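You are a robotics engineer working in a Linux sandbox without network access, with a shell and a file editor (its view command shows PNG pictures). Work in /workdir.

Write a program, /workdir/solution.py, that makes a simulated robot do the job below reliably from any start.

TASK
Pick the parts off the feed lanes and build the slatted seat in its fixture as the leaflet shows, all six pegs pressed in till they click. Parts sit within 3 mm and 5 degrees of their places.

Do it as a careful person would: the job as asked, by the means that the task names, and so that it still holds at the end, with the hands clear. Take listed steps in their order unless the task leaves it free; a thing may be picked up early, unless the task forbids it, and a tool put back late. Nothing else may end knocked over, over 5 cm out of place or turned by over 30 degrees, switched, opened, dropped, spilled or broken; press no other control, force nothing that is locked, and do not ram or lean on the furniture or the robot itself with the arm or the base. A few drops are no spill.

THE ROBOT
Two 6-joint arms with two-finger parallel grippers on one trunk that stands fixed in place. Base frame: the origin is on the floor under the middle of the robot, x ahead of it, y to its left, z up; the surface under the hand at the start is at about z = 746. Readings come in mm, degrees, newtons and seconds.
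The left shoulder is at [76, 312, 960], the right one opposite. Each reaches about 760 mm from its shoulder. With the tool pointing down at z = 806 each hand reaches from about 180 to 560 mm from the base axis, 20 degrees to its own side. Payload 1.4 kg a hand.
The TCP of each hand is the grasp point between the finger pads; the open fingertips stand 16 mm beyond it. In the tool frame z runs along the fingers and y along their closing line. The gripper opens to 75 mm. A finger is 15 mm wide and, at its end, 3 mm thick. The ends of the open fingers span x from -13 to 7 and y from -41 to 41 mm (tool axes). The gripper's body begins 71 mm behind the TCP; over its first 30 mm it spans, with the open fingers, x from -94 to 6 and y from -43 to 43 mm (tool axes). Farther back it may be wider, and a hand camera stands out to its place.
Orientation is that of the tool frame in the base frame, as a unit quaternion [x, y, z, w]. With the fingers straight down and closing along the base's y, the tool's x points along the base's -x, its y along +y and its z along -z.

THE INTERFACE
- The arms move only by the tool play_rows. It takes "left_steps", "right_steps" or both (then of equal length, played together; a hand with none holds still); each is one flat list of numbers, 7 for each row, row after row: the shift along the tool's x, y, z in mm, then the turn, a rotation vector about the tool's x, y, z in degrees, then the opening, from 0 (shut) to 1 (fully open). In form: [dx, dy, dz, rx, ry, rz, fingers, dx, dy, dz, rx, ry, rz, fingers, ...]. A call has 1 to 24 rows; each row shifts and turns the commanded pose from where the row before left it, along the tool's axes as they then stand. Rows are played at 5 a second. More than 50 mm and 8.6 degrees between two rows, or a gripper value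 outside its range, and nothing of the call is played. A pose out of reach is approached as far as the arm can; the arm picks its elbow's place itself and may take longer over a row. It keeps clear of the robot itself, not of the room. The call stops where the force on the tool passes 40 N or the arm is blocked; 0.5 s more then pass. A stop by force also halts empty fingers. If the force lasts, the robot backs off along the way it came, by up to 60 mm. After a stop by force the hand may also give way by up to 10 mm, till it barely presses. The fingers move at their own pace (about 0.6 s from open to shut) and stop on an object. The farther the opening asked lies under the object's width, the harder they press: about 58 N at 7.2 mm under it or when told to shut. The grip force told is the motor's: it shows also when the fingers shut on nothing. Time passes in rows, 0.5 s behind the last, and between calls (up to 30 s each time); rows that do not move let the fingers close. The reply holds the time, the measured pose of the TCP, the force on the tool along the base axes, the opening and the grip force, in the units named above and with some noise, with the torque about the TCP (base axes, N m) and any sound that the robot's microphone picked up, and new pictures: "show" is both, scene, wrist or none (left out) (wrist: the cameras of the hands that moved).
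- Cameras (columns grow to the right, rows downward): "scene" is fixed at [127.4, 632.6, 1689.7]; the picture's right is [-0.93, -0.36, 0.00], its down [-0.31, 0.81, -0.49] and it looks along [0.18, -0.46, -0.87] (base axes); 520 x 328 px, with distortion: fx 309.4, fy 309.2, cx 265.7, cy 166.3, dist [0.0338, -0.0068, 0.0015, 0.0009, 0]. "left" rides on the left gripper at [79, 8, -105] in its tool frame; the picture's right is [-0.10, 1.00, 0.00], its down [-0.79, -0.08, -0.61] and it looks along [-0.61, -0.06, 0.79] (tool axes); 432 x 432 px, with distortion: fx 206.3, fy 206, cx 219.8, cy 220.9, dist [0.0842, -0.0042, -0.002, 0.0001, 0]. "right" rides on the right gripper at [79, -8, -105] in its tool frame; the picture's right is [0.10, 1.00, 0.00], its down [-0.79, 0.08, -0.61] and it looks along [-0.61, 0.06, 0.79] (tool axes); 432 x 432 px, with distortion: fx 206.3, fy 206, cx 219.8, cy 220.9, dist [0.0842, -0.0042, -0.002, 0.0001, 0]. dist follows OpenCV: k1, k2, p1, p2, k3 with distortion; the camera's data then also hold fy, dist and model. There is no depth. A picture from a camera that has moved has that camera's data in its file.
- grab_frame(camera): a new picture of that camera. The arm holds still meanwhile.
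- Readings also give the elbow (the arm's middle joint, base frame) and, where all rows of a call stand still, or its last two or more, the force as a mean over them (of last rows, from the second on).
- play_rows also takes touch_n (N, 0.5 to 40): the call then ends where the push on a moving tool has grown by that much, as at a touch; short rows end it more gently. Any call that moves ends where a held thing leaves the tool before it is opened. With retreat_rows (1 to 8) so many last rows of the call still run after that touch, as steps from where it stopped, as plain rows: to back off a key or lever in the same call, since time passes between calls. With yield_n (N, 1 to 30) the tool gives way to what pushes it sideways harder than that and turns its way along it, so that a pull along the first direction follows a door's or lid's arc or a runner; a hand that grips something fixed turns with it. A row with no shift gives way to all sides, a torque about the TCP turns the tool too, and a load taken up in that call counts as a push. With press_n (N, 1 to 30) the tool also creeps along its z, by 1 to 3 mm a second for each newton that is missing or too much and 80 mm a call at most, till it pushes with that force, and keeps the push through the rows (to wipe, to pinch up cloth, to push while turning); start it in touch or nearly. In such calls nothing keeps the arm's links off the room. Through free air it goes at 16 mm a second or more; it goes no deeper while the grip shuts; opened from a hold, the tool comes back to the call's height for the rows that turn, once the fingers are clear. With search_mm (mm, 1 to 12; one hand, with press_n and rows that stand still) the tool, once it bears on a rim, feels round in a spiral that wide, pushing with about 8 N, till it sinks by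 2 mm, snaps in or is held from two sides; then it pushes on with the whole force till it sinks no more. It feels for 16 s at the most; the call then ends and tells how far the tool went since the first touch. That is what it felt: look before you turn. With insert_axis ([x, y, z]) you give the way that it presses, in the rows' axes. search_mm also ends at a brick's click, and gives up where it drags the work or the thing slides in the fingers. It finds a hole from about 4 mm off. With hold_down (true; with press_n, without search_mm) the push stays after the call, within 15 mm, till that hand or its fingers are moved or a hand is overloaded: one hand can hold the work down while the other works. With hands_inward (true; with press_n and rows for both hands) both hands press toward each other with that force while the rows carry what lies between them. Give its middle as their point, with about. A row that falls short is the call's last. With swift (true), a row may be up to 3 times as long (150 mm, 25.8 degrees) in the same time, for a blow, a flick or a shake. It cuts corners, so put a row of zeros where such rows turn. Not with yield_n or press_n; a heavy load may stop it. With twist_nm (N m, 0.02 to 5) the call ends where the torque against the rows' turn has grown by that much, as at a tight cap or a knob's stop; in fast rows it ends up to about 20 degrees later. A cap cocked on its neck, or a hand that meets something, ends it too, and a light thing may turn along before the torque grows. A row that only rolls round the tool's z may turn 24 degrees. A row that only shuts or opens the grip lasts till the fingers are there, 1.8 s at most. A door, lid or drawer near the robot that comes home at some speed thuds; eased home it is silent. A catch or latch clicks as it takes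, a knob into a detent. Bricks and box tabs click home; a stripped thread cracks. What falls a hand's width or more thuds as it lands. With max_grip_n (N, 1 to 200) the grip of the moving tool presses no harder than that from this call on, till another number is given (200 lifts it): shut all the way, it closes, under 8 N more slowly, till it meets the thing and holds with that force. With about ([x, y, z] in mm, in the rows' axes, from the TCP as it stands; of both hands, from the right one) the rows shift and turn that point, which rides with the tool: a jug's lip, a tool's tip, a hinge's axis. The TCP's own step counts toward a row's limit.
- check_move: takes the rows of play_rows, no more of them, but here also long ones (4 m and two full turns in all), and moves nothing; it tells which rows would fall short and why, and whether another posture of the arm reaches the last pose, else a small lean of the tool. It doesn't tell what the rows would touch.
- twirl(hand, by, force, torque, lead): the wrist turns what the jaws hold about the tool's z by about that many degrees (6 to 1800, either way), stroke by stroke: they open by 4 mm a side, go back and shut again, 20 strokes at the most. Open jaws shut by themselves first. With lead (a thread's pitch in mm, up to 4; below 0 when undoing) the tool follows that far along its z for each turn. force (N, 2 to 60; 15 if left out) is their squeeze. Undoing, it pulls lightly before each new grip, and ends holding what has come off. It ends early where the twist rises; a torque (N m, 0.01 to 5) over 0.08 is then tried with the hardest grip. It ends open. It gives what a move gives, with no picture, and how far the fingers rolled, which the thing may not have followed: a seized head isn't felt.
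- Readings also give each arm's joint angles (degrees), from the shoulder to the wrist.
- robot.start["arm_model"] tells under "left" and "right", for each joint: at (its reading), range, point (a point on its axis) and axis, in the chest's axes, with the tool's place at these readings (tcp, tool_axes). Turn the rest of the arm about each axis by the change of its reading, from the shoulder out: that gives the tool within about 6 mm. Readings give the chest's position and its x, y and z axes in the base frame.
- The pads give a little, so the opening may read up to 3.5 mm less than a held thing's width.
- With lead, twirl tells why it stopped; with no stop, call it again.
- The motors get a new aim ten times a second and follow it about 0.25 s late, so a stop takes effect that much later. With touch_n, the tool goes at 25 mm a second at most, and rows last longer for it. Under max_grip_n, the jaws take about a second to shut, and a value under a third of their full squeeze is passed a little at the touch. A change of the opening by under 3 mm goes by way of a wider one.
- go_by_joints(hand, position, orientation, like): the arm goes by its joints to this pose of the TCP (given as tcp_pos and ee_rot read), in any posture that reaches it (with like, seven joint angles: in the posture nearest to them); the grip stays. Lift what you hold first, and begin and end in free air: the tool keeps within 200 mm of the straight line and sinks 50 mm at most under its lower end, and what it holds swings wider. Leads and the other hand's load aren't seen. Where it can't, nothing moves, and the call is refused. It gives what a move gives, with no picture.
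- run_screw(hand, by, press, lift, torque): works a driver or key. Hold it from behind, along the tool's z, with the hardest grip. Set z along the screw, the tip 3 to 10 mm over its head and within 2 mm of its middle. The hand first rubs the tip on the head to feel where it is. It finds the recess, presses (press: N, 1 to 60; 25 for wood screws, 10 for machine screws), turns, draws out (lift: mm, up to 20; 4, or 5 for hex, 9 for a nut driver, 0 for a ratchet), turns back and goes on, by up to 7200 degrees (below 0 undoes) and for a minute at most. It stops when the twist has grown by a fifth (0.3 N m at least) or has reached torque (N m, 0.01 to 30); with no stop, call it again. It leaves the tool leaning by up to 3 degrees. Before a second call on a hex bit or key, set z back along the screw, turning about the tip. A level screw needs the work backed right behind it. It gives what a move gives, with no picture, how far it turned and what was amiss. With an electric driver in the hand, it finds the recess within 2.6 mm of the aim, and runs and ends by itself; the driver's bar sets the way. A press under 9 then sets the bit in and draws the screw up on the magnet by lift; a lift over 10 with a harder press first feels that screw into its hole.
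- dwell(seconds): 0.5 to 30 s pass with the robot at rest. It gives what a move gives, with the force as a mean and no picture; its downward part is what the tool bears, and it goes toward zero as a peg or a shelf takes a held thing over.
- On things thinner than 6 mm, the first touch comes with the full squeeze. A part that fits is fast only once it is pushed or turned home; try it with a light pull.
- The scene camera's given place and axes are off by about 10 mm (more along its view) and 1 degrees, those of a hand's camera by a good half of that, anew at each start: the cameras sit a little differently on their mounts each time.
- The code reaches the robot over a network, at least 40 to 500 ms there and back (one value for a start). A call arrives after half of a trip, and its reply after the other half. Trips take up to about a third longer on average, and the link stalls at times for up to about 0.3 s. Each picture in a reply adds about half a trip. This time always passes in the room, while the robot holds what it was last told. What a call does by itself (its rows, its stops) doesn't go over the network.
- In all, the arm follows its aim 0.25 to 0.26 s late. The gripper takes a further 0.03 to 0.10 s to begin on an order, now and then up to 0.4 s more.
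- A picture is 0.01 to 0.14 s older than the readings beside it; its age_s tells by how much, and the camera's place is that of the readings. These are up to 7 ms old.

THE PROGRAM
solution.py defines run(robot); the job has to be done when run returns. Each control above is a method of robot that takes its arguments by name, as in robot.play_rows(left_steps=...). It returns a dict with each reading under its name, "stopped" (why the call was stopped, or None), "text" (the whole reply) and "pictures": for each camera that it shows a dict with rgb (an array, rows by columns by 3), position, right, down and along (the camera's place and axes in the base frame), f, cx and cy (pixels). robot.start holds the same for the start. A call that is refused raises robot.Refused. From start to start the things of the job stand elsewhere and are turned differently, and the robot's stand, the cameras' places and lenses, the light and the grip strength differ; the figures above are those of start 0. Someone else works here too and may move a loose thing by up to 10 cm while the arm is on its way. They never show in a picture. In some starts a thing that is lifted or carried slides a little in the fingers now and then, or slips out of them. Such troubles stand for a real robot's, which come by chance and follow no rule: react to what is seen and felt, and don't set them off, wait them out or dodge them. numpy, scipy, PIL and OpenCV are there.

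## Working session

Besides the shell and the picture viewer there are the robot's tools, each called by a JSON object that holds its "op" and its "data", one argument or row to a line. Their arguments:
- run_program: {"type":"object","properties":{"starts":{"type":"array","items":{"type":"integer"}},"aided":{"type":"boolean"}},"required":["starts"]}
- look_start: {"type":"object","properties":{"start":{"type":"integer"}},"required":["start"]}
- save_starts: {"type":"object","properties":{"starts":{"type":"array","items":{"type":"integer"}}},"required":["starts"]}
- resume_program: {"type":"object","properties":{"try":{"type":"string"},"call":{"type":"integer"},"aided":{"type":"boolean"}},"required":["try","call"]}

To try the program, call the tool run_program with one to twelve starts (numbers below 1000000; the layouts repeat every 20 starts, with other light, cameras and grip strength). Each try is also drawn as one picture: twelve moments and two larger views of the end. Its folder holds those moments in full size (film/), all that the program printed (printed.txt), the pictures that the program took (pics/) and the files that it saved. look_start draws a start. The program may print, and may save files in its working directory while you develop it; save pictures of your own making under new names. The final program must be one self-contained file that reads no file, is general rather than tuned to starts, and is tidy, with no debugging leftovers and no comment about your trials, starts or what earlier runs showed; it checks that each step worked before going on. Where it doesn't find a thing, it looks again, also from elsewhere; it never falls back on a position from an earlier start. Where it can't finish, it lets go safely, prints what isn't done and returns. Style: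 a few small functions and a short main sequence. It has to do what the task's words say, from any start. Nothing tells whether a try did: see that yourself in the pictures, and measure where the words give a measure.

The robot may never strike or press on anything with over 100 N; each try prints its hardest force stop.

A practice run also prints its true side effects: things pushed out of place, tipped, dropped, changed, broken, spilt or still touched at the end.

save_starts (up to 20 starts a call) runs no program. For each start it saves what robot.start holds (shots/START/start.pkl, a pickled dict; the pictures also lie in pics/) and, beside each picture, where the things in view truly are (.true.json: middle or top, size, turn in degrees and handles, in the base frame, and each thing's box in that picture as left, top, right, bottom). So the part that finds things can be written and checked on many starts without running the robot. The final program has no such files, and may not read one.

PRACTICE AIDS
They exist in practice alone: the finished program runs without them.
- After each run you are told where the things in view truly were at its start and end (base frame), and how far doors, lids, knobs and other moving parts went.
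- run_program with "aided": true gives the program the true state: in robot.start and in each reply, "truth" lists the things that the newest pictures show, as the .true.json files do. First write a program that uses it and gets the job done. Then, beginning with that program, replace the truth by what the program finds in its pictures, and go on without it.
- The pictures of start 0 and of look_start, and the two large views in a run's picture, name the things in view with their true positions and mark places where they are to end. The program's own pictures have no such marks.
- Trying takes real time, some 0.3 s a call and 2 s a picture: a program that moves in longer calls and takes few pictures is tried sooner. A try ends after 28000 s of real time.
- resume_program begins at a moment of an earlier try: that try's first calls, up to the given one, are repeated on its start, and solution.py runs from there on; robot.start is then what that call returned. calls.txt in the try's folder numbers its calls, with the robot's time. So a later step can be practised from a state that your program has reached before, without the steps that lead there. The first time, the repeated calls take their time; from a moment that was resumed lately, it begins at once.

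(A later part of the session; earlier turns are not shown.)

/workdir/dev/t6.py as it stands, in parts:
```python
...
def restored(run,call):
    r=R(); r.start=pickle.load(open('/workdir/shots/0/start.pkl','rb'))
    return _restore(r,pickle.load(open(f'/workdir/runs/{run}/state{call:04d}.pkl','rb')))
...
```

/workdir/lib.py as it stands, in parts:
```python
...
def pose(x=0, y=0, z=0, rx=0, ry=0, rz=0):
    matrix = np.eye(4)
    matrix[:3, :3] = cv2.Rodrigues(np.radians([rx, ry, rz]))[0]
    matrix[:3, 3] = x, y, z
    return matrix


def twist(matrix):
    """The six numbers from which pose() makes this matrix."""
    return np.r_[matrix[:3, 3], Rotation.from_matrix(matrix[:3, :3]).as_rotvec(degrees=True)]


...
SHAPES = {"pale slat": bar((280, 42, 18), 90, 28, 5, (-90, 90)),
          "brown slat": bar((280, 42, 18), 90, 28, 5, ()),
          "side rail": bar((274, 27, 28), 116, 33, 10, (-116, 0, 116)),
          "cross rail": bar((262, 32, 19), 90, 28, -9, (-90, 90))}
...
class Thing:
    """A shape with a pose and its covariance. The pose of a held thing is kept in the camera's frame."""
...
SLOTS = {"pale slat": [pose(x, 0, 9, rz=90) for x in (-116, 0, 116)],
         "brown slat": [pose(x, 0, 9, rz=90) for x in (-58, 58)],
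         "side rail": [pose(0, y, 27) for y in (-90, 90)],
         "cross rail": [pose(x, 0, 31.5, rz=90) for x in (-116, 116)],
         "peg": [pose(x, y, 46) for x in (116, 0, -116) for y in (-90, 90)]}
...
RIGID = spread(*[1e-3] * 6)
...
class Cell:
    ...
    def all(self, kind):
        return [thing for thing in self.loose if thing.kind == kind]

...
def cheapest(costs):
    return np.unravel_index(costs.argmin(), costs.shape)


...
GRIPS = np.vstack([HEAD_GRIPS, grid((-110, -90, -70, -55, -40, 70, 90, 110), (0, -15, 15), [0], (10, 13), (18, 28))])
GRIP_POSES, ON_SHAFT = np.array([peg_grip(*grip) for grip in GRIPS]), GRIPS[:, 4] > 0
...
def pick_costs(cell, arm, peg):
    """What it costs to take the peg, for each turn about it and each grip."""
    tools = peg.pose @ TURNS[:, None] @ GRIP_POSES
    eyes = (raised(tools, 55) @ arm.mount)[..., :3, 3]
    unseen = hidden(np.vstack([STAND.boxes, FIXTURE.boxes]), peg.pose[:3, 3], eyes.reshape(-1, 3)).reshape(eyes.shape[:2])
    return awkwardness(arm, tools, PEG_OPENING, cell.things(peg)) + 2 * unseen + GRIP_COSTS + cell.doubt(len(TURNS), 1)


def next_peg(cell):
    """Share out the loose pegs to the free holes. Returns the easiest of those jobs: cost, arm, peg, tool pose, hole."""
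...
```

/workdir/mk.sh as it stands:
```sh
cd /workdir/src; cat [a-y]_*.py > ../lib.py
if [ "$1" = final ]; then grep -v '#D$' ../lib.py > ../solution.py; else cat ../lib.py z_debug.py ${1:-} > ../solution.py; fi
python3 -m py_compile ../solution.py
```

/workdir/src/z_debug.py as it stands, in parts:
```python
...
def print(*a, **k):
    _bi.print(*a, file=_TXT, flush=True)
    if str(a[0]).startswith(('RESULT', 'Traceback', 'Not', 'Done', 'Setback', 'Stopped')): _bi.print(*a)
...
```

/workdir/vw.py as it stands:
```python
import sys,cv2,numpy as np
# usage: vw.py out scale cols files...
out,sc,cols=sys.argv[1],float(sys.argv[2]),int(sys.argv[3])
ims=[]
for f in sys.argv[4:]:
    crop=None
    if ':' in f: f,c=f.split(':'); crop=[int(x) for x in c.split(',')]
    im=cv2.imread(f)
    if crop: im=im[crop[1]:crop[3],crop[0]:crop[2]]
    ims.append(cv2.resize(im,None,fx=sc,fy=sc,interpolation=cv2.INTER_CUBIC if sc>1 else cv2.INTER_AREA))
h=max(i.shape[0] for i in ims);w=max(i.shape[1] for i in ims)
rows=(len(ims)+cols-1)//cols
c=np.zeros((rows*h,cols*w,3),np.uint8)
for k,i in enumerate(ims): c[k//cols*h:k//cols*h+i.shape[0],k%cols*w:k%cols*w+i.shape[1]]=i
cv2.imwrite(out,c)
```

View /tmp/a.png

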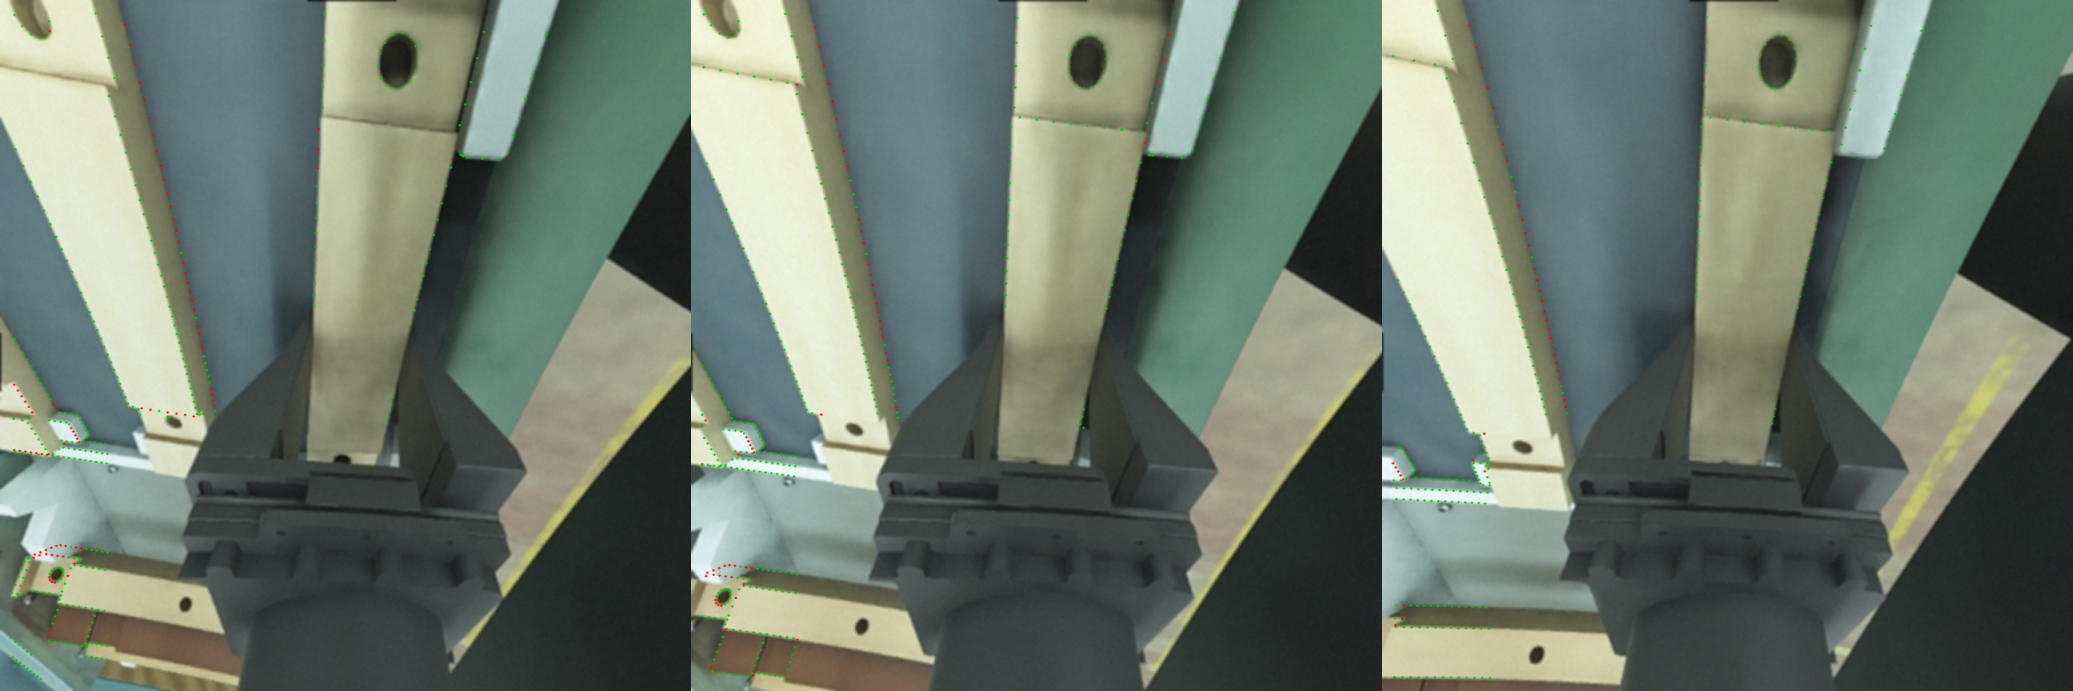

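```bash
cd /workdir; cat src/d_survey.py
```

```text
# ---------------------------------------------------------------- the cell

SLOTS = {"pale slat": [pose(x, 0, 9, rz=90) for x in (-116, 0, 116)],
         "brown slat": [pose(x, 0, 9, rz=90) for x in (-58, 58)],
         "side rail": [pose(0, y, 27) for y in (-90, 90)],
         "cross rail": [pose(x, 0, 31.5, rz=90) for x in (-116, 116)],
         "peg": [pose(x, y, 46) for x in (116, 0, -116) for y in (-90, 90)]}
GROUND = np.array([box(-900, 900, -900, 900, -99, TABLE), box(-151, 151, -160, 160, -99, 0),
                   *(box(x0, x1, *lane, -99, top) for lane in ((-440, -168), (168, 510))
                     for x0, x1, top in ((-171, -146, 70), (-126, -111, 40), (111, 126, 40), (-146, 146, -4)))])
FACES = poses(grid(*[[0]] * 3, (0, 90, 180, 270), [0], [0]))
RIGID = spread(*[1e-3] * 6)
CARRY = 140
JOLTED = spread(2, 1.5, 2, 3, 1, 0.7)
PEG_SPREAD = spread(3, 3, 1.5, 2.5, 2.5, 0.01)
PEG_BODY = np.array([point for point in grid(*[np.linspace(-8, 8, 7)] * 2, np.arange(-39, 5, 2.7))
                     if norm(point[:2]) < (9 if point[2] > -5 else 4.8)])
NUDGES = poses(grid(*[range(-4, 5, 2)] * 2, *[[0]] * 4))


class Cell:
    """The arms and all that is known to lie on the table."""

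    def __init__(self, robot):
        self.robot, self.arms = robot, [Arm(robot, "right"), Arm(robot, "left")]
        self.fixed = [Thing("fixture", FIXTURE, np.eye(4), RIGID), Thing("stand", STAND, np.eye(4), RIGID)]
        self.loose, self.placed, self.rests, self.setbacks, self.busy = [], [], [], 0, self.arms[0]

    def things(self, but=None):
        return [thing for thing in self.fixed + self.placed + self.loose if thing is not but]

    def all(self, kind):
        return [thing for thing in self.loose if thing.kind == kind]

    def free_slots(self, kind):
        return [slot for slot in SLOTS[kind] if apart(slot, [thing for thing in self.placed if thing.kind == kind])]

    def missing(self, kind):
        return len(self.all(kind)) < len(self.free_slots(kind))

    def forget(self, thing):
        (self.loose if thing in self.loose else self.placed).remove(thing)

    def unclicked(self):
        return [thing for thing in self.placed if thing.kind == "peg" and not thing.clicked]

    def doubt(self, *shape):
        """Random costs that grow with each step that gained nothing, so that a plan that failed is not made again."""
        return np.random.default_rng(self.setbacks).random(shape) * self.setbacks

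    def look(self, arm, reaches=(3, 2, 1.5, 1, 1), view=None):
        """Take a picture, and correct the arm's calibration and the things' poses by it."""
        view = view or arm.view()
        things, farthest = self.things() + [arm.load] * bool(arm.load), {"leaflet": 0, "peg": 240}
        fit(view, [thing for thing in things if norm(view.seen_from(thing)[:3, 3]) < farthest.get(thing.kind, 999)], reaches)
        arm.calibration.update(view)
        return view


def apart(at, things, gap=40):
    return all(norm((at - thing.pose)[:3, 3]) > gap for thing in things)


def gaps(boxes, points):
    """The distance from each point to the nearest box, negative inside."""
    beyond = np.maximum(boxes[:, 0] - points[:, None], points[:, None] - boxes[:, 1])
    return (norm(np.maximum(beyond, 0), axis=2) + np.minimum(beyond.max(2), 0)).min(1)


def room(points, things, enough=12):
    """The free space round each point, counted up to what is enough."""
    flat = points.reshape(-1, 3)
    free = np.full(len(flat), float(enough))
    for boxes, at in [*((part[None], np.eye(4)) for part in GROUND), *((t.shape.boxes, t.pose) for t in things)]:
        local = apply(inv(at), flat)
        near = ((local > boxes.min((0, 1)) - enough) & (local < boxes.max((0, 1)) + enough)).all(1)
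        free[near] = np.minimum(free[near], gaps(boxes, local[near]))
    return free.reshape(points.shape[:-1])


def hand_points(arm, opening):
    """Points on the outside of the fingers, the gripper's body and its camera, in the tool frame."""
    points = []
    for z in (16, 12, 7, 1, -6, -14, -23, -32, -38, -44, -54):
        thick = np.interp(-z, (-16, -13, -5, 11, 29, 45, 62), (2.5, 3, 4.3, 7.1, 14.7, 21.3, 23))
        back = np.interp(-z, (-16, -2.5, 10, 26, 38, 44), (-6, -17, -25, -36, -62, -94))
        for x, y in ((7, 0), (7, thick), (back / 2, 0), (back / 2, 0.8 * thick), (back, 0), (back, 0.5 * thick)):
            points += [(x, side * (opening / 2 + y), z) for side in (-1, 1)]
    return np.vstack([points, grid((-94, -60, -27, 6), (-44, -22, 0, 22, 44), (-62, -95, -130)),
                      grid((61, 77, 94), 8 * arm.side + np.array([-15, 0, 15]), (-106, -123, -140))])


def travel(arm, goal):
    """Go up to the carrying height, over, and stop above the goal."""
    here = arm.tool()
    if here[2, 3] < CARRY - 15:
        arm.move(arm.within_reach(raised(here, CARRY - here[2, 3])))
    arm.swing(arm.within_reach(raised(goal, max(CARRY - goal[2, 3], 0))))


def park(arm):
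    goal = arm.calibration.base @ pose(270, 400 * arm.side, 970) @ DOWN
    if norm((goal - arm.tool())[:3, 3]) > 40:
        travel(arm, goal)


def make_way(cell, arm):
    """Give the table to this arm."""
    cell.busy = arm
    for other in cell.arms:
        if other is not arm:
            park(other)


# ---------------------------------------------------------------- finding the work

def calibrate_mount(arm, pictures):
    """Find the camera's place on the hand from the fingers' outline, which is the same in all pictures."""
    view = View({**pictures[0], "rgb": np.mean([p["rgb"] for p in pictures], axis=0)}, np.eye(4), RIGID)
    shape, steps = finger_shape(arm.opening), np.arange(-12, 12.1, 1.5)
    places = poses(grid(steps, steps, 2 * steps, [0], [0], [0])) @ inv(arm.mount)
    fingers = Thing("fingers", shape, places[rate(view, shape, places, 1.5).argmax()], spread(4, 4, 4, 0.5, 0.5, 0.5), True)
    fit(view, [fingers], (3, 2, 2, 1.5, 1, 1, 1))
    print("mount", twist(inv(fingers.pose)), fingers.support) #D
    arm.calibration.mount = inv(fingers.pose)


def merit(thing):
    return thing.support * thing.samples / (thing.samples + 20)


def best_fit(view, kind, shape, places, cov, blur=1.2, reaches=(3, 2, 1.5, 1, 1), tries=3, scenery=()):
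    """Fit a thing from the best rated of these places in the world, and return the best fit."""
    places, results = inv(view.pose) @ places, []
    for index in np.argsort(-rate(view, shape, places, blur))[:tries]:
        results.append(Thing(kind, shape, places[index], cov, True))
        fit(view, results[-1:], reaches, scenery)
    best = max(results, key=merit)
    return Thing(kind, shape, view.pose @ best.pose, cov, False, best.support, best.samples)


def refind(view, thing, places, cov, scenery):
    """Move the thing to one of these places, if it fits the view clearly better there than where it is."""
    here = view.pose @ view.seen_from(thing)
    stays = best_fit(view, thing.kind, thing.shape, here[None], thing.cov, scenery=scenery)
    moved = best_fit(view, thing.kind, thing.shape, places, cov, scenery=scenery)
    print("  refind", thing.kind, twist(inv(here) @ moved.pose), round(merit(stays), 2), round(merit(moved), 2), "JUMP" * int(merit(moved) > merit(stays) + 0.13)) #D
    if merit(moved) > merit(stays) + 0.13:
        thing.pose, thing.cov = inv(view.pose) @ moved.pose if thing.held else moved.pose, cov


def plate_contrast(view, places):
    """How much brighter the fixture's blocks are than its plate, if it lay at each of these places."""
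    grey = view.smooth.min(2)
    at = lambda points: view.project(apply(inv(view.pose) @ places, points))
    blocks = np.vstack([FIXTURE.boxes.mean(1), grid((-100, -50, 50, 100), (-146, 146), [8])])
    white = sample(cv2.blur(cv2.dilate(grey, np.ones((5, 5))), (5, 5)), at(blocks))
    dark = sample(grey * view.clear, at(grid(range(-120, 121, 40), range(-90, 91, 45), [0])))
    return white.mean(1) - np.where(dark > 0, dark, 130).mean(1)


def spot_fixture(view):
    places = poses(grid(range(250, 560, 10), range(-120, 220, 10), (730, 750, 770), [0], [0], range(-16, 17, 4)))
    score, steps = plate_contrast(view, places), np.arange(-8, 9, 4)
    for _ in range(4):
        best = places[score.argmax()]
        score[norm((places - best)[:, :2, 3], axis=1) < 21] = -np.inf
        near = best @ poses(grid(steps, steps, 2 * steps, steps / 2, steps / 2, steps / 2))
        near = near[np.argsort(-plate_contrast(view, near))[:3000]]
        found = best_fit(view, "fixture", FIXTURE, near, spread(20, 20, 20, 4, 4, 4), 2, (5, 4, 3, 2, 1.5, 1, 1), 4)
        if found.support > 0.66 and found.samples > 150:
            return found.pose
    return None


def find_fixture(arm):
    """Look over the table for the fixture, and put the world frame on it. Returns the view, placed in that frame."""
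    for x, y, z in ((290, 70, 990), (370, 70, 970), (220, 0, 990), (290, 220, 990)):
        arm.swing(pose(x, y * arm.side, z) @ DOWN)
        view = arm.view()
        seen = spot_fixture(view)
        if seen is not None:
            arm.calibration.base = inv(pose(*seen[:2, 3], 750))
            view.pose, view.cov = inv(seen) @ view.pose, spread(1, 1, 1, 0.2, 0.2, 0.2)
            return view
    raise Failed("the fixture was not found")


def calibrate(cell, arm):
    """Find the fixture, and calibrate the arm and its camera on views of it."""
    first, joints, shots = find_fixture(arm), arm.joints, []
    for goal in (pose(-30, 60 * arm.side, 170), pose(-10, 20 * arm.side, 140, rz=-75 * arm.side),
                 pose(-45, 200 * arm.side, 190, rx=15), pose(-45, 120 * arm.side, 150, rx=-15)):
        arm.swing(arm.within_reach(goal @ DOWN))
        shots.append((arm.picture(), arm.joints))
    calibrate_mount(arm, [picture for picture, _ in shots])
    arm.calibration.predict(joints)
    arm.calibration.update(first)
    for shot in shots:
        cell.look(arm, (4, 3, 2, 1.5, 1, 1), arm.view(*shot))


def lowest_edge(shape, at):
    corners = apply(at, shape.corners)
    return corners[np.argsort(corners[:, 2])[:2]]


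def lane_pose(shape, x, y, roll=45):
    """Where a part lies in V-shaped rests whose bottom is at that y."""
    return pose(*[x, y, 20] - lowest_edge(shape, pose(rx=roll)).mean(0), rx=roll)


def in_lane(part):
    """Whether the part lies top up in the rests of a lane."""
    ends = lowest_edge(part.shape, part.pose)
    return abs(ends[:, 2] - 20).max() < 6 and np.ptp(ends[:, 1]) < 15 and abs(part.pose[2, 2] - 0.7) < 0.15


def redness_of(view, part):
    pixels = view.pixels(apply(part.pose, [[x, 0, part.shape.size[2] / 2] for x in range(-70, 71, 10)]))[None]
    return np.median(np.append(sample(view.redness, pixels)[sample(view.clear, pixels) > 0], 0))


def spot_parts(view, side):
    """Fits of all kinds of parts to what this view shows of the lane at that side, each with its score."""
    places, found = grid(range(-12, 13, 6), side * np.arange(170, 540, 2.0)), []
    for kind in ("pale slat", "side rail", "cross rail"):
        trials = np.array([lane_pose(SHAPES[kind], *place) for place in places])
        score = rate(view, SHAPES[kind], inv(view.pose) @ trials, 1.2)
        for _ in range(7):
            best = score.argmax()
            score[abs(places[:, 1] - places[best, 1]) < 20] = -np.inf
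            part = best_fit(view, kind, SHAPES[kind], trials[[best]], spread(4, 3, 3, 1.5, 0.7, 0.7))
            red, (aside, _, depth) = redness_of(view, part), view.seen_from(part)[:3, 3]
            if red > 0.11 and kind == "pale slat":
                part.kind, part.shape = "brown slat", SHAPES["brown slat"]
            if merit(part) > 0.68 and red > 0.01 and (red > 0.11) == (part.kind == "brown slat"):
                found.append((merit(part) - 0.3 * abs(aside) / depth, part))
    return found


def spot_leaflet(view):
    places = poses(grid(range(240, 420, 8), range(-200, 200, 12), [TABLE], [0], [0], range(-18, 19, 6))) @ pose(ry=-63)
    return best_fit(view, "leaflet", LEAFLET, places, spread(2, 10, 10, 4, 1, 2), 3, (6, 4, 3, 2, 1.5, 1))


def covered(view, points, things):
    """Whether one of the points is hidden behind one of the things."""
    points = np.vstack([view.pose[:3, 3], points])
    return any(hidden(thing.shape.boxes, *np.split(apply(inv(thing.pose), points), [1])).any() for thing in things)


def in_sight(view, points, things):
    """Whether the view shows all these points, and from near by."""
    near = norm(points[0] - view.pose[:3, 3]) < 400
    return near and sample(view.clear, view.pixels([points])).min() > 0.9 and not covered(view, points, things)


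def head_missing(view, peg, things):
    """Whether the view shows that there is no peg's head where this one's should be."""
    head = peg.pose[:3, 3] + grid((-3, 3), (-3, 3), [0])
    return sample(view.redness, view.pixels([head])).max() < 0.05 and in_sight(view, head, things)


def landing(view, pixel, gap, things):
    """The first point on the pixel's ray that comes that near to anything."""
    ray = view.pose[:3, 3] + unit(view.rays([pixel])) * np.arange(60, 600, 1.5)[:, None]
    return ray[np.argmax(room(ray, things) < gap)]


def accounted_for(view, mask, things, kinds):
    """Those pixels of the mask in which the nearest thing is of one of these kinds."""
    eye, ends = view.pose[:3, 3], view.pose[:3, 3] + view.rays(np.argwhere(mask)[:, ::-1])
    things = [thing for thing in things if thing.kind != "stand"]
    depths = [free_sight(thing.shape.boxes + np.array([[-2], [2]]) * (thing.kind in kinds),
                         apply(inv(thing.pose), eye), apply(inv(thing.pose), ends)) for thing in things]
    known = mask.copy()
    known[mask] = np.array([False] + [thing.kind in kinds for thing in things])[np.argmin([np.full(len(ends), 900), *depths], 0)]
    return known


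def votes_of(view, colour, things, kinds):
    """A map from -1 to 1 of how much the view has of a colour, which counts little on known things of these kinds."""
    return np.float32(np.where(accounted_for(view, colour * view.clear > 0, things, kinds), 0.25, colour) * view.clear)


def red_cover(view, votes, places):
    """How well a peg at each of these places would fill a red patch of the view."""
    pixels = view.pixels(apply(places, PEG_BODY))
    return sample(votes, pixels).mean(1) * np.sqrt(norm(pixels - pixels.mean(1, keepdims=True), axis=2).mean(1))


def lying_peg(head, maps, things):
    """Search for the pose of a peg that lies with its head about there and best fills the red patches of the views."""
    maps, rng = [pair for pair in maps if in_sight(pair[0], head[None], things)], np.random.default_rng(0)
    places = np.array([pose(*head, rz=turn) @ pose(ry=tilt) for turn in range(0, 360, 6) for tilt in (60, 72, 84)])
    for size in (4, 4, 3, 2, 1, 0):
        free = room(apply(places, [[0, 0, 0], [0, 0, -37]]), things, 16)
        score = sum(red_cover(*pair, places) for pair in maps) - abs(free - [9, 4]) @ [0.15, 0.15]
        steps = size * rng.normal(size=(400, 6)) * [1, 1, 1, 2, 2, 0]
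        places = np.tile(places[np.argsort(-score)[:20]], (20, 1, 1)) @ poses(steps)
    return places[:3]


def spot_pegs(view, votes, maps, things):
    """Fits of a standing or lying peg to each dark red patch of the view that the things do not account for."""
    red, pegs = np.uint8((votes > 0.42) & (view.smooth[..., 1] < 140)), []
    thickness = cv2.GaussianBlur(cv2.distanceTransform(red, cv2.DIST_L2, 5), (0, 0), 1.5)
    for pixel in np.argwhere((thickness > 1) & (thickness == cv2.dilate(thickness, np.ones((15, 15)))))[:, ::-1]:
        hit, standing, fits = landing(view, pixel, 0, things)[None], view.on_level([pixel], TABLE + 40)[0], []
        if norm(standing - view.pose[:3, 3]) > 400:
            continue
        if not covered(view, standing, things) and room(standing - [0, 0, 30], things) > 2:
            fits.append(best_fit(view, "peg", PEG, pose(*standing) @ NUDGES, PEG_SPREAD, scenery=things))
        printed = any(gaps(t.shape.boxes, apply(inv(t.pose), hit)) < 4 for t in things if t.kind == "leaflet")
        if not printed and not any(merit(peg) > 0.6 for peg in fits):
            places = lying_peg(landing(view, pixel, 9, things), maps, things)
            fits.append(best_fit(view, "peg", PEG, places, PEG_SPREAD / 3, scenery=things))
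        pegs += sorted(((merit(peg) * (0.85 + 0.15 * peg.pose[2, 2]), peg) for peg in fits), key=lambda fit: fit[0])[-1:]
    return pegs


def add_pegs(cell, views, least):
    """Add the missing pegs, as far as these views show them with at least that score and agree on them."""
    things = cell.things()
    maps = [(view, votes_of(view, np.clip(view.redness / 0.06 - 1, -1, 1), things, ("brown slat", "peg"))) for view in views]
    for score, peg in sorted((fit for pair in maps for fit in spot_pegs(*pair, maps, things)), key=lambda fit: -fit[0]):
        new = apart(peg.pose, [other for other in cell.things() if other.kind == "peg"], 14)
        if score > least and new and cell.missing("peg") and not any(head_missing(view, peg, cell.things()) for view in views):
            cell.loose.append(peg)
            print("peg", round(score, 2), twist(peg.pose)) #D


def wood_map(view, things):
    """Votes for wood that the things do not account for. Glare may be wood too, where nothing white lies."""
    colour, glare, eye = np.where(view.warm, 1, -1), view.smooth[..., 0] > 248, view.pose[:3, 3]
    white = np.vstack([GROUND[2:], STAND.boxes, FIXTURE.boxes]) + [[-3], [3]]
    elsewhere = free_sight(white, eye, eye + view.rays(np.argwhere(glare)[:, ::-1])) > 900
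    colour[glare] = elsewhere | (view.smooth[glare, 2] < 245)
    return votes_of(view, colour, things, [*SLOTS, "leaflet"])


def wood_votes(maps, points):
    return sum(sample(votes, view.pixels(points)) for view, votes in maps)


def wood_cover(shape, places, maps, body):
    """How well a part at each of these places would fill a strip of wood, up to that strip's ends."""
    beyond = wood_votes(maps, apply(places, grid((-0.6, -0.54, 0.54, 0.6), [0], [0]) * shape.size))
    return wood_votes(maps, apply(places, body)).mean(1) - 0.3 * beyond.clip(0).mean(1)


def stray_places(shape, maps, things, rng, count=30000):
    """Random poses of a part that run through spots where the views agree on wood, the best first."""
    spots = grid(range(-200, 300, 8), range(-480, 560, 8), range(0, 90, 10))
    spots = spots[np.argsort(-wood_votes(maps, spots.reshape(-1, 9, 3)).ravel())[:3000]]
    spots = rng.choice(spots[np.argsort(room(spots, things) < 4, kind="stable")[:600]], count)
    places = poses(np.c_[spots, np.zeros((count, 2)), rng.uniform(0, 180, count)])
    places = places @ poses(rng.normal(size=(count, 6)) * [0, 0, 0, 0, 8, 0])
    places = places @ poses(rng.uniform(-1, 1, (count, 6)) * [120, 0, 0, 180, 0, 0])
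    return places[np.argsort(-wood_cover(shape, places, maps, grid(np.linspace(-120, 120, 8), [0], [0])))]


def narrow_down(shape, places, maps, things, rng, sizes, count):
    """Search on from the best of these places, in ever smaller random steps, for the poses that suit the views."""
    body = grid(np.linspace(-0.47, 0.47, 10), (-0.35, 0.35), (-0.3, 0.3)) * shape.size
    for size in sizes:
        steps = size * rng.normal(size=(count, 6)) * [4, 0.7, 0.9, 3, 0.5, 0.4]
        places = np.vstack([places, rng.choice(places, count) @ poses(steps)])
        free = room(apply(places, body), things)
        score = (wood_cover(shape, places, maps, body) + 0.5 * free.clip(max=0).mean(1) - 0.03 * free.min(1).clip(5)
                 + sum(rate(view, shape, inv(view.pose) @ places, 1 + size / 2, 50) for view, _ in maps))
        places = places[np.argsort(-score)[:count // 30]]
    return places


def fit_to_views(kind, at, views, things):
    """Fit a part to all these views. Returns the evidence for it, and the part."""
    part, fits = Thing(kind, SHAPES[kind], at, JOLTED), []
    for view in views * 2:
        fits.append(Thing(kind, part.shape, inv(view.pose) @ part.pose, part.cov + JOLTED / 6, True))
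        fit(view, fits[-1:], scenery=things)
        part.pose, part.cov = view.pose @ fits[-1].pose, fits[-1].cov
    matched, part.samples = np.sum([(one.matched, one.samples) for one in fits[len(views):]], axis=0)
    part.support = matched / (part.samples + 1)
    sunk = (room(apply(part.pose, [*part.shape.corners, *part.shape.boxes.mean(1)]), things) + 1.5).clip(max=0).sum()
    return matched - 0.4 * part.samples + 5 * sunk, part


def spot_stray(kind, views, things, rng):
    """The best fit of a part, in any pose, to wood that the things do not account for."""
    maps = [(view, wood_map(view, things)) for view in views]
    places = stray_places(SHAPES[kind], maps, things, rng)[:2000]
    middles = places[None, :, :3, 3]
    maps.sort(key=lambda pair: norm(middles - pair[0].pose[:3, 3]) / (sample(pair[0].clear, pair[0].pixels(middles)).mean() + 0.1))
    line = narrow_down(SHAPES[kind], places, maps[:4], things, rng, (4, 4, 3), 900)[0]
    places = line @ poses(grid(range(-90, 91, 4), [0], [0], (-20, -10, 0, 10, 20), [0], [0]))
    fits = [fit_to_views(kind, at, [view for view, _ in maps[:4]], things) for face in FACES
            for at in narrow_down(SHAPES[kind], places @ face, maps[:4], things, rng, (2, 2, 1, 1), 240)[::4]]
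    print("stray", kind, [int(fit[0]) for fit in fits], *[(twist(p.pose), round(merit(p), 2)) for p in [max(fits, key=lambda fit: fit[0])[1]]]) #D
    return max(fits, key=lambda fit: fit[0])[1]


def look_over(cell, at):
    """Look down on both ends of a part at this pose. Returns the views."""
    arm, views = cell.arms[int(at[1, 3] > -50)], []
    make_way(cell, arm)
    for x, y, _ in apply(at, [[-90, 0, 0], [90, 0, 0]]):
        travel(arm, pose(np.clip(x + 15, -100, 200), y, CARRY + 10) @ DOWN)
        views.append(cell.look(arm))
    return views


def add_stray(cell, kind, views, least):
    """Search the views for a part that lies astray, look at it from near by, and add it if all the views agree."""
    rng = np.random.default_rng(cell.setbacks)
    part = spot_stray(kind, views, cell.things(), rng)
    if merit(part) < 0.35:
        return
    part = spot_stray(kind, views + look_over(cell, part.pose), cell.things(), rng)
    print("! stray", kind, twist(part.pose), merit(part), _true(cell, part)) #D
    if merit(part) > least and room(apply(part.pose, part.shape.boxes.mean(1)), cell.things()).mean() > 3:
        cell.loose.append(part)


def survey(cell, arm, shift):
    """Look over the arm's feed lane and add the parts in it, then look over its half of the table. Returns the views."""
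    make_way(cell, arm)
    views = []
    for y in (335, 215, 50) if arm.side > 0 else (-370, -270, -90):
        travel(arm, pose(-45 + shift, y + shift, 190, rx=15) @ DOWN)
        views.append(cell.look(arm, (4, 3, 2, 1.5, 1, 1)))
    parts = [fit for view in views[:2] for fit in spot_parts(view, arm.side)] if any(map(cell.missing, SHAPES)) else []
    for score, part in sorted(parts, key=lambda fit: -fit[0]):
        if apart(part.pose, cell.loose) and cell.missing(part.kind):
            cell.loose.append(part)
            cell.rests.append(lowest_edge(part.shape, part.pose)[:, 1].mean())
            print("part", part.kind, round(score, 2), round(merit(part), 2), twist(part.pose), cell.rests[-1]) #D
    for x, y, turn, lean in ((170, 90, 0, 20), (170, 270, 0, 20), (215, 270, 100, 0)):
        travel(arm, pose(x + shift, (y - 2 * shift) * arm.side, 150, rz=turn * arm.side) @ DOWN @ pose(ry=-lean))
        views.append(cell.look(arm, (5, 4, 3, 2, 1.5, 1, 1)))
    return views


def take_stock(cell, scene):
    """Find all that is still to be built in, looking again from elsewhere while something is missing.

    The scene is the pose of the hand that worked last: what it lost is likely to lie there.
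    """
    for shift, least in ((0, 0.52), (25, 0.48), (-25, 0.42)):
        if not any(map(cell.missing, SLOTS)):
            return
        views = [view for arm in cell.arms for view in survey(cell, arm, shift)]
        views += look_over(cell, scene @ pose(rz=2 * shift))
        if not cell.all("leaflet"):
            leaflet = max(map(spot_leaflet, views[3::6]), key=merit)
            cell.loose += [leaflet] * int(merit(leaflet) > 0.5)
            print("leaflet", twist(leaflet.pose @ pose(ry=63)), merit(leaflet)) #D
        for kind in filter(cell.missing, SHAPES):
            add_stray(cell, kind, views, least + 0.22)
        if cell.missing("peg"):
            add_pegs(cell, views, least)
        print("stock", [len(cell.all(kind)) - len(cell.free_slots(kind)) for kind in SLOTS]) #D
```

```bash
cd /workdir; sed -n 83,100p runs/033_start313/trace.txt | cut -c1-160; cat dev/t6.py | head -40; cat src/x_t32.txt; python3 vw.py /tmp/a.png 1.0 2 runs/033_start313/look039.jpg runs/033_start313/look040.jpg runs/033_start313/look044.jpg runs/033_start313/look045.jpg
```

```text
  look48 left t=255.9 rt=387 cpu=62 c=130 innov [ 0.2  0.4  0.4 -0.   0.1 -0.1] fi0.90/353 st0.93/81 si0.95/194 cr0.99/92 pa0.96/207 br0.94/217 pa0.97/158 le1.0
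  look49 left t=258.7 rt=389 cpu=63 c=132 innov [-0.8 -0.   1.1 -0.2  0.4  0.1] fi0.90/615 st1.00/109 si1.00/30 si0.99/117 cr0.97/40 pa0.97/194 br0.93/67 pa0.76
  look50 left t=261.5 rt=392 cpu=63 c=134 innov [-0.6  0.  -0.6 -0.1 -0.2  0.1] fi0.97/94 st0.97/139 pa1.00/17 le1.00/86 pe0.97/107 pe0.80/110 pe0.91/109 pe0.90
  look51 left t=264.1 rt=394 cpu=63 c=136 innov [-0.3  0.1 -0.4 -0.1 -0.1 -0.2] fi0.74/50 st0.96/111 si0.90/62 cr0.67/6 pa0.96/48 br0.92/31 le1.00/86 pe0.97/107
  look52 left t=269.4 rt=398 cpu=64 c=138 innov [ 0.3  0.4 -0.4  0.5  0.   0. ] st0.80/38 si0.90/99 cr1.00/59 pa0.76/68 br0.90/73 pa0.67/12 le1.00/86 pe0.97/107
  look53 right t=280.1 rt=405 cpu=64 c=141 innov [-0.8  1.   1.  -0.1 -0.1 -0.2] st0.99/104 le1.00/86 pe0.97/107 pe0.78/22 pe0.90/73 pe0.90/63
  look54 right t=282.3 rt=408 cpu=64 c=143 innov [ 1.  -0.5 -0.4  0.   0.2  0. ] fi0.89/132 st0.93/146 cr0.88/8 pa0.96/73 si0.85/81 le1.00/86 pe0.97/107 pe0.78/
stock [0, 0, 0, 0, -1]
  look55 right t=294.8 rt=428 cpu=73 c=145 innov [ 0.6  0.4  0.3 -0.1  0.2  0. ] fi0.88/374 st0.97/113 cr0.96/189 pa0.90/214 si0.93/145 br0.97/130 le1.00/86 pe0
  look56 right t=297.1 rt=431 cpu=74 c=147 innov [-0.6 -0.1 -0.4 -0.  -0.1  0.1] fi0.77/620 st0.94/118 cr0.97/117 pa0.90/202 si0.89/230 br0.91/98 pa0.80/69 le1.
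  look57 right t=299.9 rt=434 cpu=74 c=149 innov [-0.3 -0.1  0.5 -0.  -0.1 -0.1] fi0.88/559 st0.98/145 pa1.00/30 si0.96/114 si0.59/75 pa0.95/89 br0.79/99 le1.00
  look58 right t=303.0 rt=438 cpu=75 c=151 innov [ 1.4  0.3 -0.2 -0.   0.2 -0.1] st0.99/118 le1.00/86 pe0.97/107 pe0.93/41 pe0.90/73 pe0.90/63
  look59 right t=305.5 rt=441 cpu=75 c=153 innov [-0.3  0.6  0.2  0.  -0.1 -0.1] st0.89/88 le1.00/86 pe0.97/107 pe0.93/41 pe0.90/73 pe0.92/110
  look60 right t=310.7 rt=447 cpu=75 c=155 innov [ 0.  -0.6  0.4  0.1 -0.  -0. ] fi0.66/13 st0.71/27 pa0.89/69 si0.79/53 le1.00/86 pe0.97/107 pe0.87/68 pe0.93/4
  look61 left t=317.6 rt=453 cpu=76 c=158 innov [ 0.7 -0.1 -1.  -0.  -0.2 -0.4] fi0.96/191 st0.83/58 si0.96/206 cr0.99/160 pa0.95/160 br1.00/136 pa0.95/211 le1.
  look62 left t=320.1 rt=456 cpu=76 c=160 innov [ 0.6  0.5  0.4 -0.1  0.1 -0.1] fi0.81/380 st0.88/92 si0.96/235 cr0.98/139 pa0.99/138 br0.95/167 pa0.99/152 le1.
  look63 left t=322.6 rt=459 cpu=77 c=162 innov [-0.1  0.2  1.  -0.1  0.3  0.1] fi0.88/534 st0.99/126 si0.88/8 si0.98/104 cr0.97/40 pa0.95/211 br0.97/115 pa0.44
  look64 left t=325.5 rt=461 cpu=77 c=164 innov [-0.3 -0.7 -0.5  0.  -0.2  0.2] fi1.00/41 st0.99/118 le1.00/86 pe0.97/107 pe0.87/68 pe0.93/106 pe0.90/73 pe0.80/
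from common import *
import time
src=open('/workdir/src/z_debug.py').read(); exec(src[src.index('def _thing_out'):]); _C=[0]
class R: pass
def restored(run,call):
    r=R(); r.start=pickle.load(open('/workdir/shots/0/start.pkl','rb'))
    return _restore(r,pickle.load(open(f'/workdir/runs/{run}/state{call:04d}.pkl','rb')))
if __name__=='__main__':
  for run,call in (('027_start28',66),('027_start33',44)):
    cell=restored(run,call); peg=in_the_way(cell)[0]
    for step in range(3):
        t=time.time(); costs=np.array([pick_costs(cell,a,peg) for a in cell.arms]); arm,turn,grip=cheapest(costs); a=cell.arms[arm]
        tool=peg.pose@TURNS[turn]@GRIP_POSES[grip]
        print(run,'pick',costs.min().round(1),a.name,turn*10,GRIPS[grip],'room',room(apply(tool,hand_points(a,32)),cell.things(peg)).min().round(1),'z',tool[:3,2],'head-only',costs[...,~ON_SHAFT].min().round(1),round(time.time()-t,1))
        cell.loose.remove(peg); a.load=Thing('peg',PEG,inv(tool@a.mount)@peg.pose,RIGID,True)
        spots,c=resting_places(cell); goals=spots[:,None]@TURNS; c2=c[:,None]+awkwardness(a,holding(a,goals),32,cell.things()); i=cheapest(c2)
        print('  put',len(spots),c[i[0]].round(1),c2.min().round(1),goals[i][:3,3],goals[i][:3,2],round(time.time()-t,1))
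        peg=Thing('peg',PEG,goals[i],RIGID); cell.loose.append(peg); a.load=None

_LIMIT = 6500
```

View /tmp/a.png

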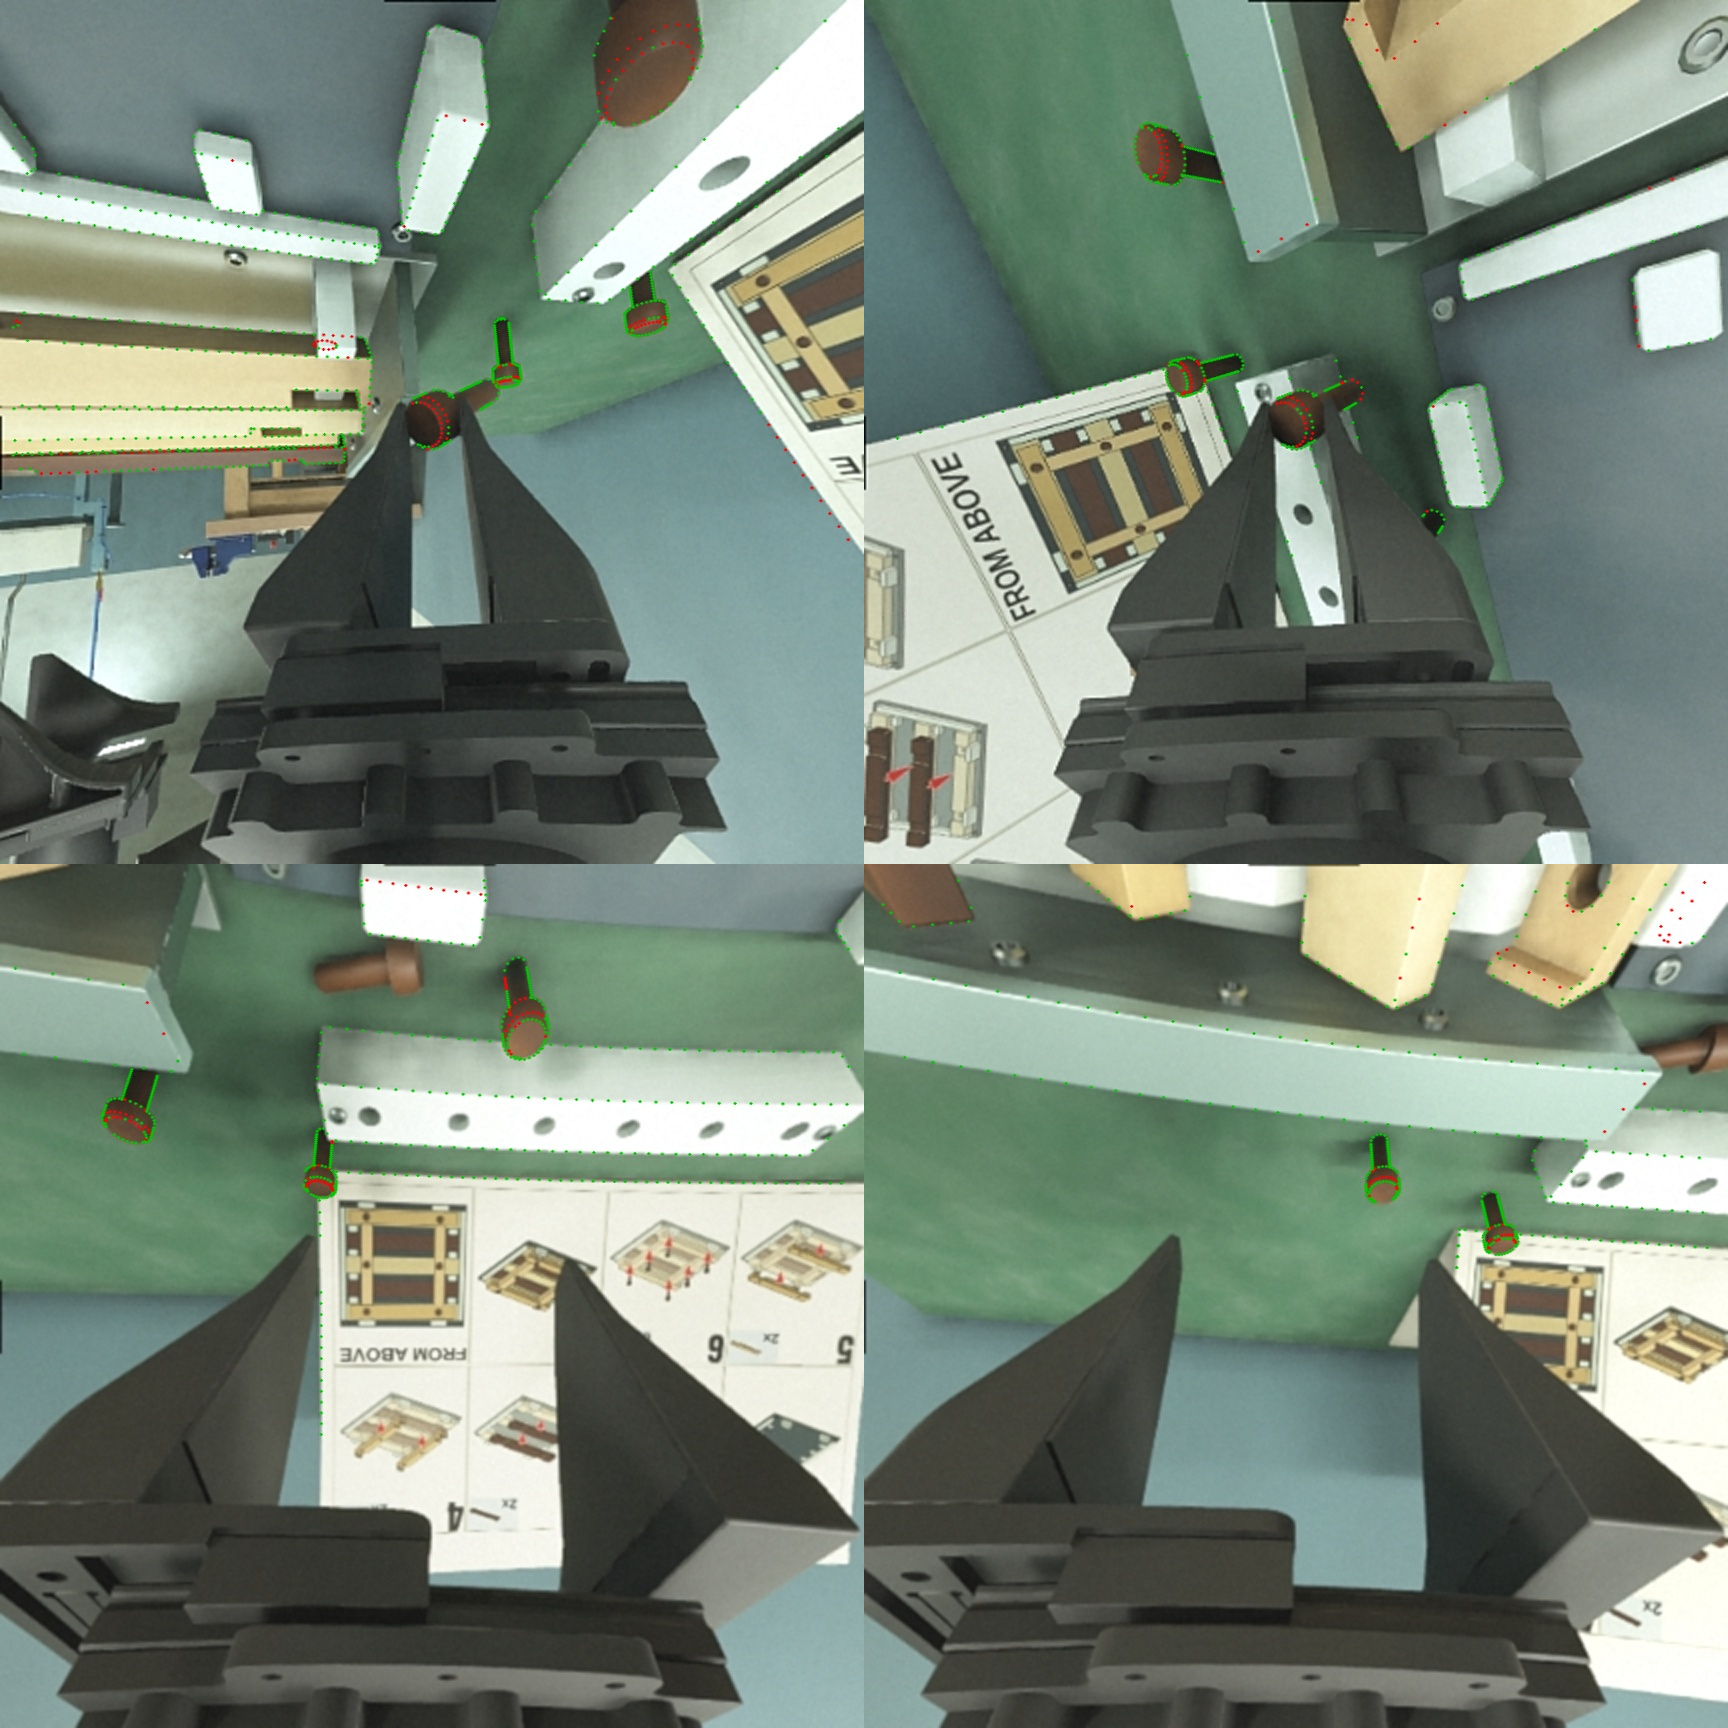

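```bash
cd /workdir; grep -n "stock\|^peg \|checkpoint" runs/033_start313/trace.txt | cut -c1-160; cat dev/stray.py | head -40; sed -n 1,127p src/z_debug.py | grep -n "def \|_LOG\|log" | head -40
```

```text
35:peg 0.82 [275.81 311.73  29.89   0.31  -0.83  -0.  ]
36:peg 0.81 [ 267.24 -142.8    30.31   -0.36   -0.21    0.  ]
37:peg 0.79 [172.23 -46.21  30.57  -1.14  -0.69   0.  ]
38:peg 0.78 [229.47 232.86  29.74  -0.07   0.17   0.  ]
39:peg 0.78 [ 233.66 -227.98   29.93    0.16   -1.46   -0.  ]
40:stock [0, 0, 0, 0, -1]
55:peg 0.64 [ 146.7  -119.74   10.92  -77.33   25.79  132.02]
56:stock [0, 0, 0, 0, 0]
57:== checkpoint 82 pale slat rt=291
61:peg at [ 148.54 -117.86   10.47  -76.72   25.6   132.32] 0.3467689620758483
64:peg at [ 148.54 -117.86   10.47  -76.72   25.6   132.32] 0.0
90:stock [0, 0, 0, 0, -1]
105:peg 0.66 [171.1  -95.97  -1.59 -74.17  56.41  87.51]
106:stock [0, 0, 0, 0, 0]
107:== checkpoint 173 pale slat rt=493
138:== checkpoint 207 pale slat rt=560
219:== checkpoint 293 pale slat rt=722
249:== checkpoint 327 brown slat rt=772
from common import *
import time,re
SH={**SHAPES,'fixture':FIXTURE,'peg':PEG,'stand':STAND,'leaflet':LEAFLET}
X0=lambda s:430 if s%20 in (7,9,11,12,14,15,19) else 380 if s%20 in(1,13) else 330
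def desc(p): return f"c={p[:3,3].round(1)} yaw={np.degrees(np.arctan2(p[1,0],p[0,0]))%180:.1f} pitch={np.degrees(np.arcsin(p[2,0])):.1f} tilt={np.degrees(np.arccos(p[2,2])):.0f}"
def case(s,n0,kind):
    L={l['n']:l for l in load(f'028_start{s}')}
    things=[Thing(k,SH[k],p,RIGID) for k,p,h,_ in L[n0-1]['things'] if not h]
    views=[mkview(L[n]) for n in range(n0,n0+10)]
    return L,things,views
if __name__=='__main__':
  for s,n0,kind in ((56,35,'pale slat'),(47,87,'cross rail'),(59,49,'pale slat')):
    L,things,views=case(s,n0,kind)
    if s==59: views.append(mkview(L[47]))if 0 else 0
    for seed in range(2):
      t=time.time(); p=spot_stray(kind,views,things,np.random.default_rng(seed)); print(s,desc(p.pose),merit(p),time.time()-t)
4:_LOG = []
9:def print(*a, **k):
14:def _draw(view, things, sc=2):
25:def _look2(self, arm, *a, **k):
31:    _LOG.append(dict(n=_N[0], arm=arm.name, joints=arm.calibration.joints, opening=arm.opening, pose=view.pose, cov=view.cov, call=_C[0], png=cv2.imencode('.png', view.rgb.astype('u1'))[1], mount=arm.mount, lens=view.lens, dist=view.dist, guess=arm.calibration.guess,
37:    def __init__(s, robot): s._r = robot; s.start = robot.start; s.Refused = robot.Refused; s.truth = robot.start.get('truth')
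38:    def __getattr__(s, n):
39:        def f(**k):
47:def run(robot):
54:    _pk.dump(_LOG, open('log.pkl', 'wb'))
57:def _thing_out(t):
59:def _thing_in(d):
64:def _save(cell, tag):
70:def _restore(robot, st):
72:    def init(self, robot, name):
91:def _layout(cell):
94:def _true(cell, part):
101:def _variant(cell):
105:def _search(arm, slot):
111:def _trouble(cell, arm, slot):
```

```bash
cd /workdir; sh mk.sh x_t32.txt; cat > dev/t9.py <<'E'
from t6 import *
cell=restored('033_start313',327)
for k in ('brown slat','side rail','cross rail'):
    for p in cell.all(k): cell.loose.remove(p)
    for s in SLOTS[k]: cell.placed.append(Thing(k,SHAPES[k],s,RIGID))
for peg in cell.all('peg'):
    costs=np.array([pick_costs(cell,a,peg) for a in cell.arms]); arm,turn,grip=cheapest(costs)
    print(twist(peg.pose).round(0),peg.pose[:3,2].round(2),costs.min().round(1),arm,turn*10,GRIPS[grip],'head only',costs[...,~ON_SHAFT].min().round(1))
r=next_peg(cell)
E
cd dev; python3 t9.py
```

```text
[276. 312.  30.   0.  -1.  -0.] [-0.01 -0.01  1.  ] 1.3 1 10 [30.  0.  0.  9.  0.] head only 1.3
[ 269. -145.   29.    0.   -0.    0.] [-0. -0.  1.] 2.7 0 350 [40.  0.  0.  9.  0.] head only 2.7
[173. -47.  30.  -0.  -0.   0.] [-0.01  0.    1.  ] 1.1 1 320 [30.  0.  0.  9.  0.] head only 1.1
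[230. 233.  29.   0.  -0.   0.] [-0.01 -0.    1.  ] 0.7 1 0 [20.  0.  0.  9.  0.] head only 0.7
[ 235. -227.   29.   -0.   -0.   -0.] [-0.01  0.    1.  ] 1.1 0 10 [30.  0.  0.  9.  0.] head only 1.1
[171. -96.  -2. -74.  56.  88.] [-0.29  0.95  0.14] 46.1 0 350 [90.  0.  0. 13. 18.] head only 71.7
plan [ 1.3   2.69  1.09  0.67  1.09 71.73] left [229.83 233.45  29.48   0.27  -0.48   0.  ] [ 0. 90.] 0 [20.  0.  0.  9.  0.]
```

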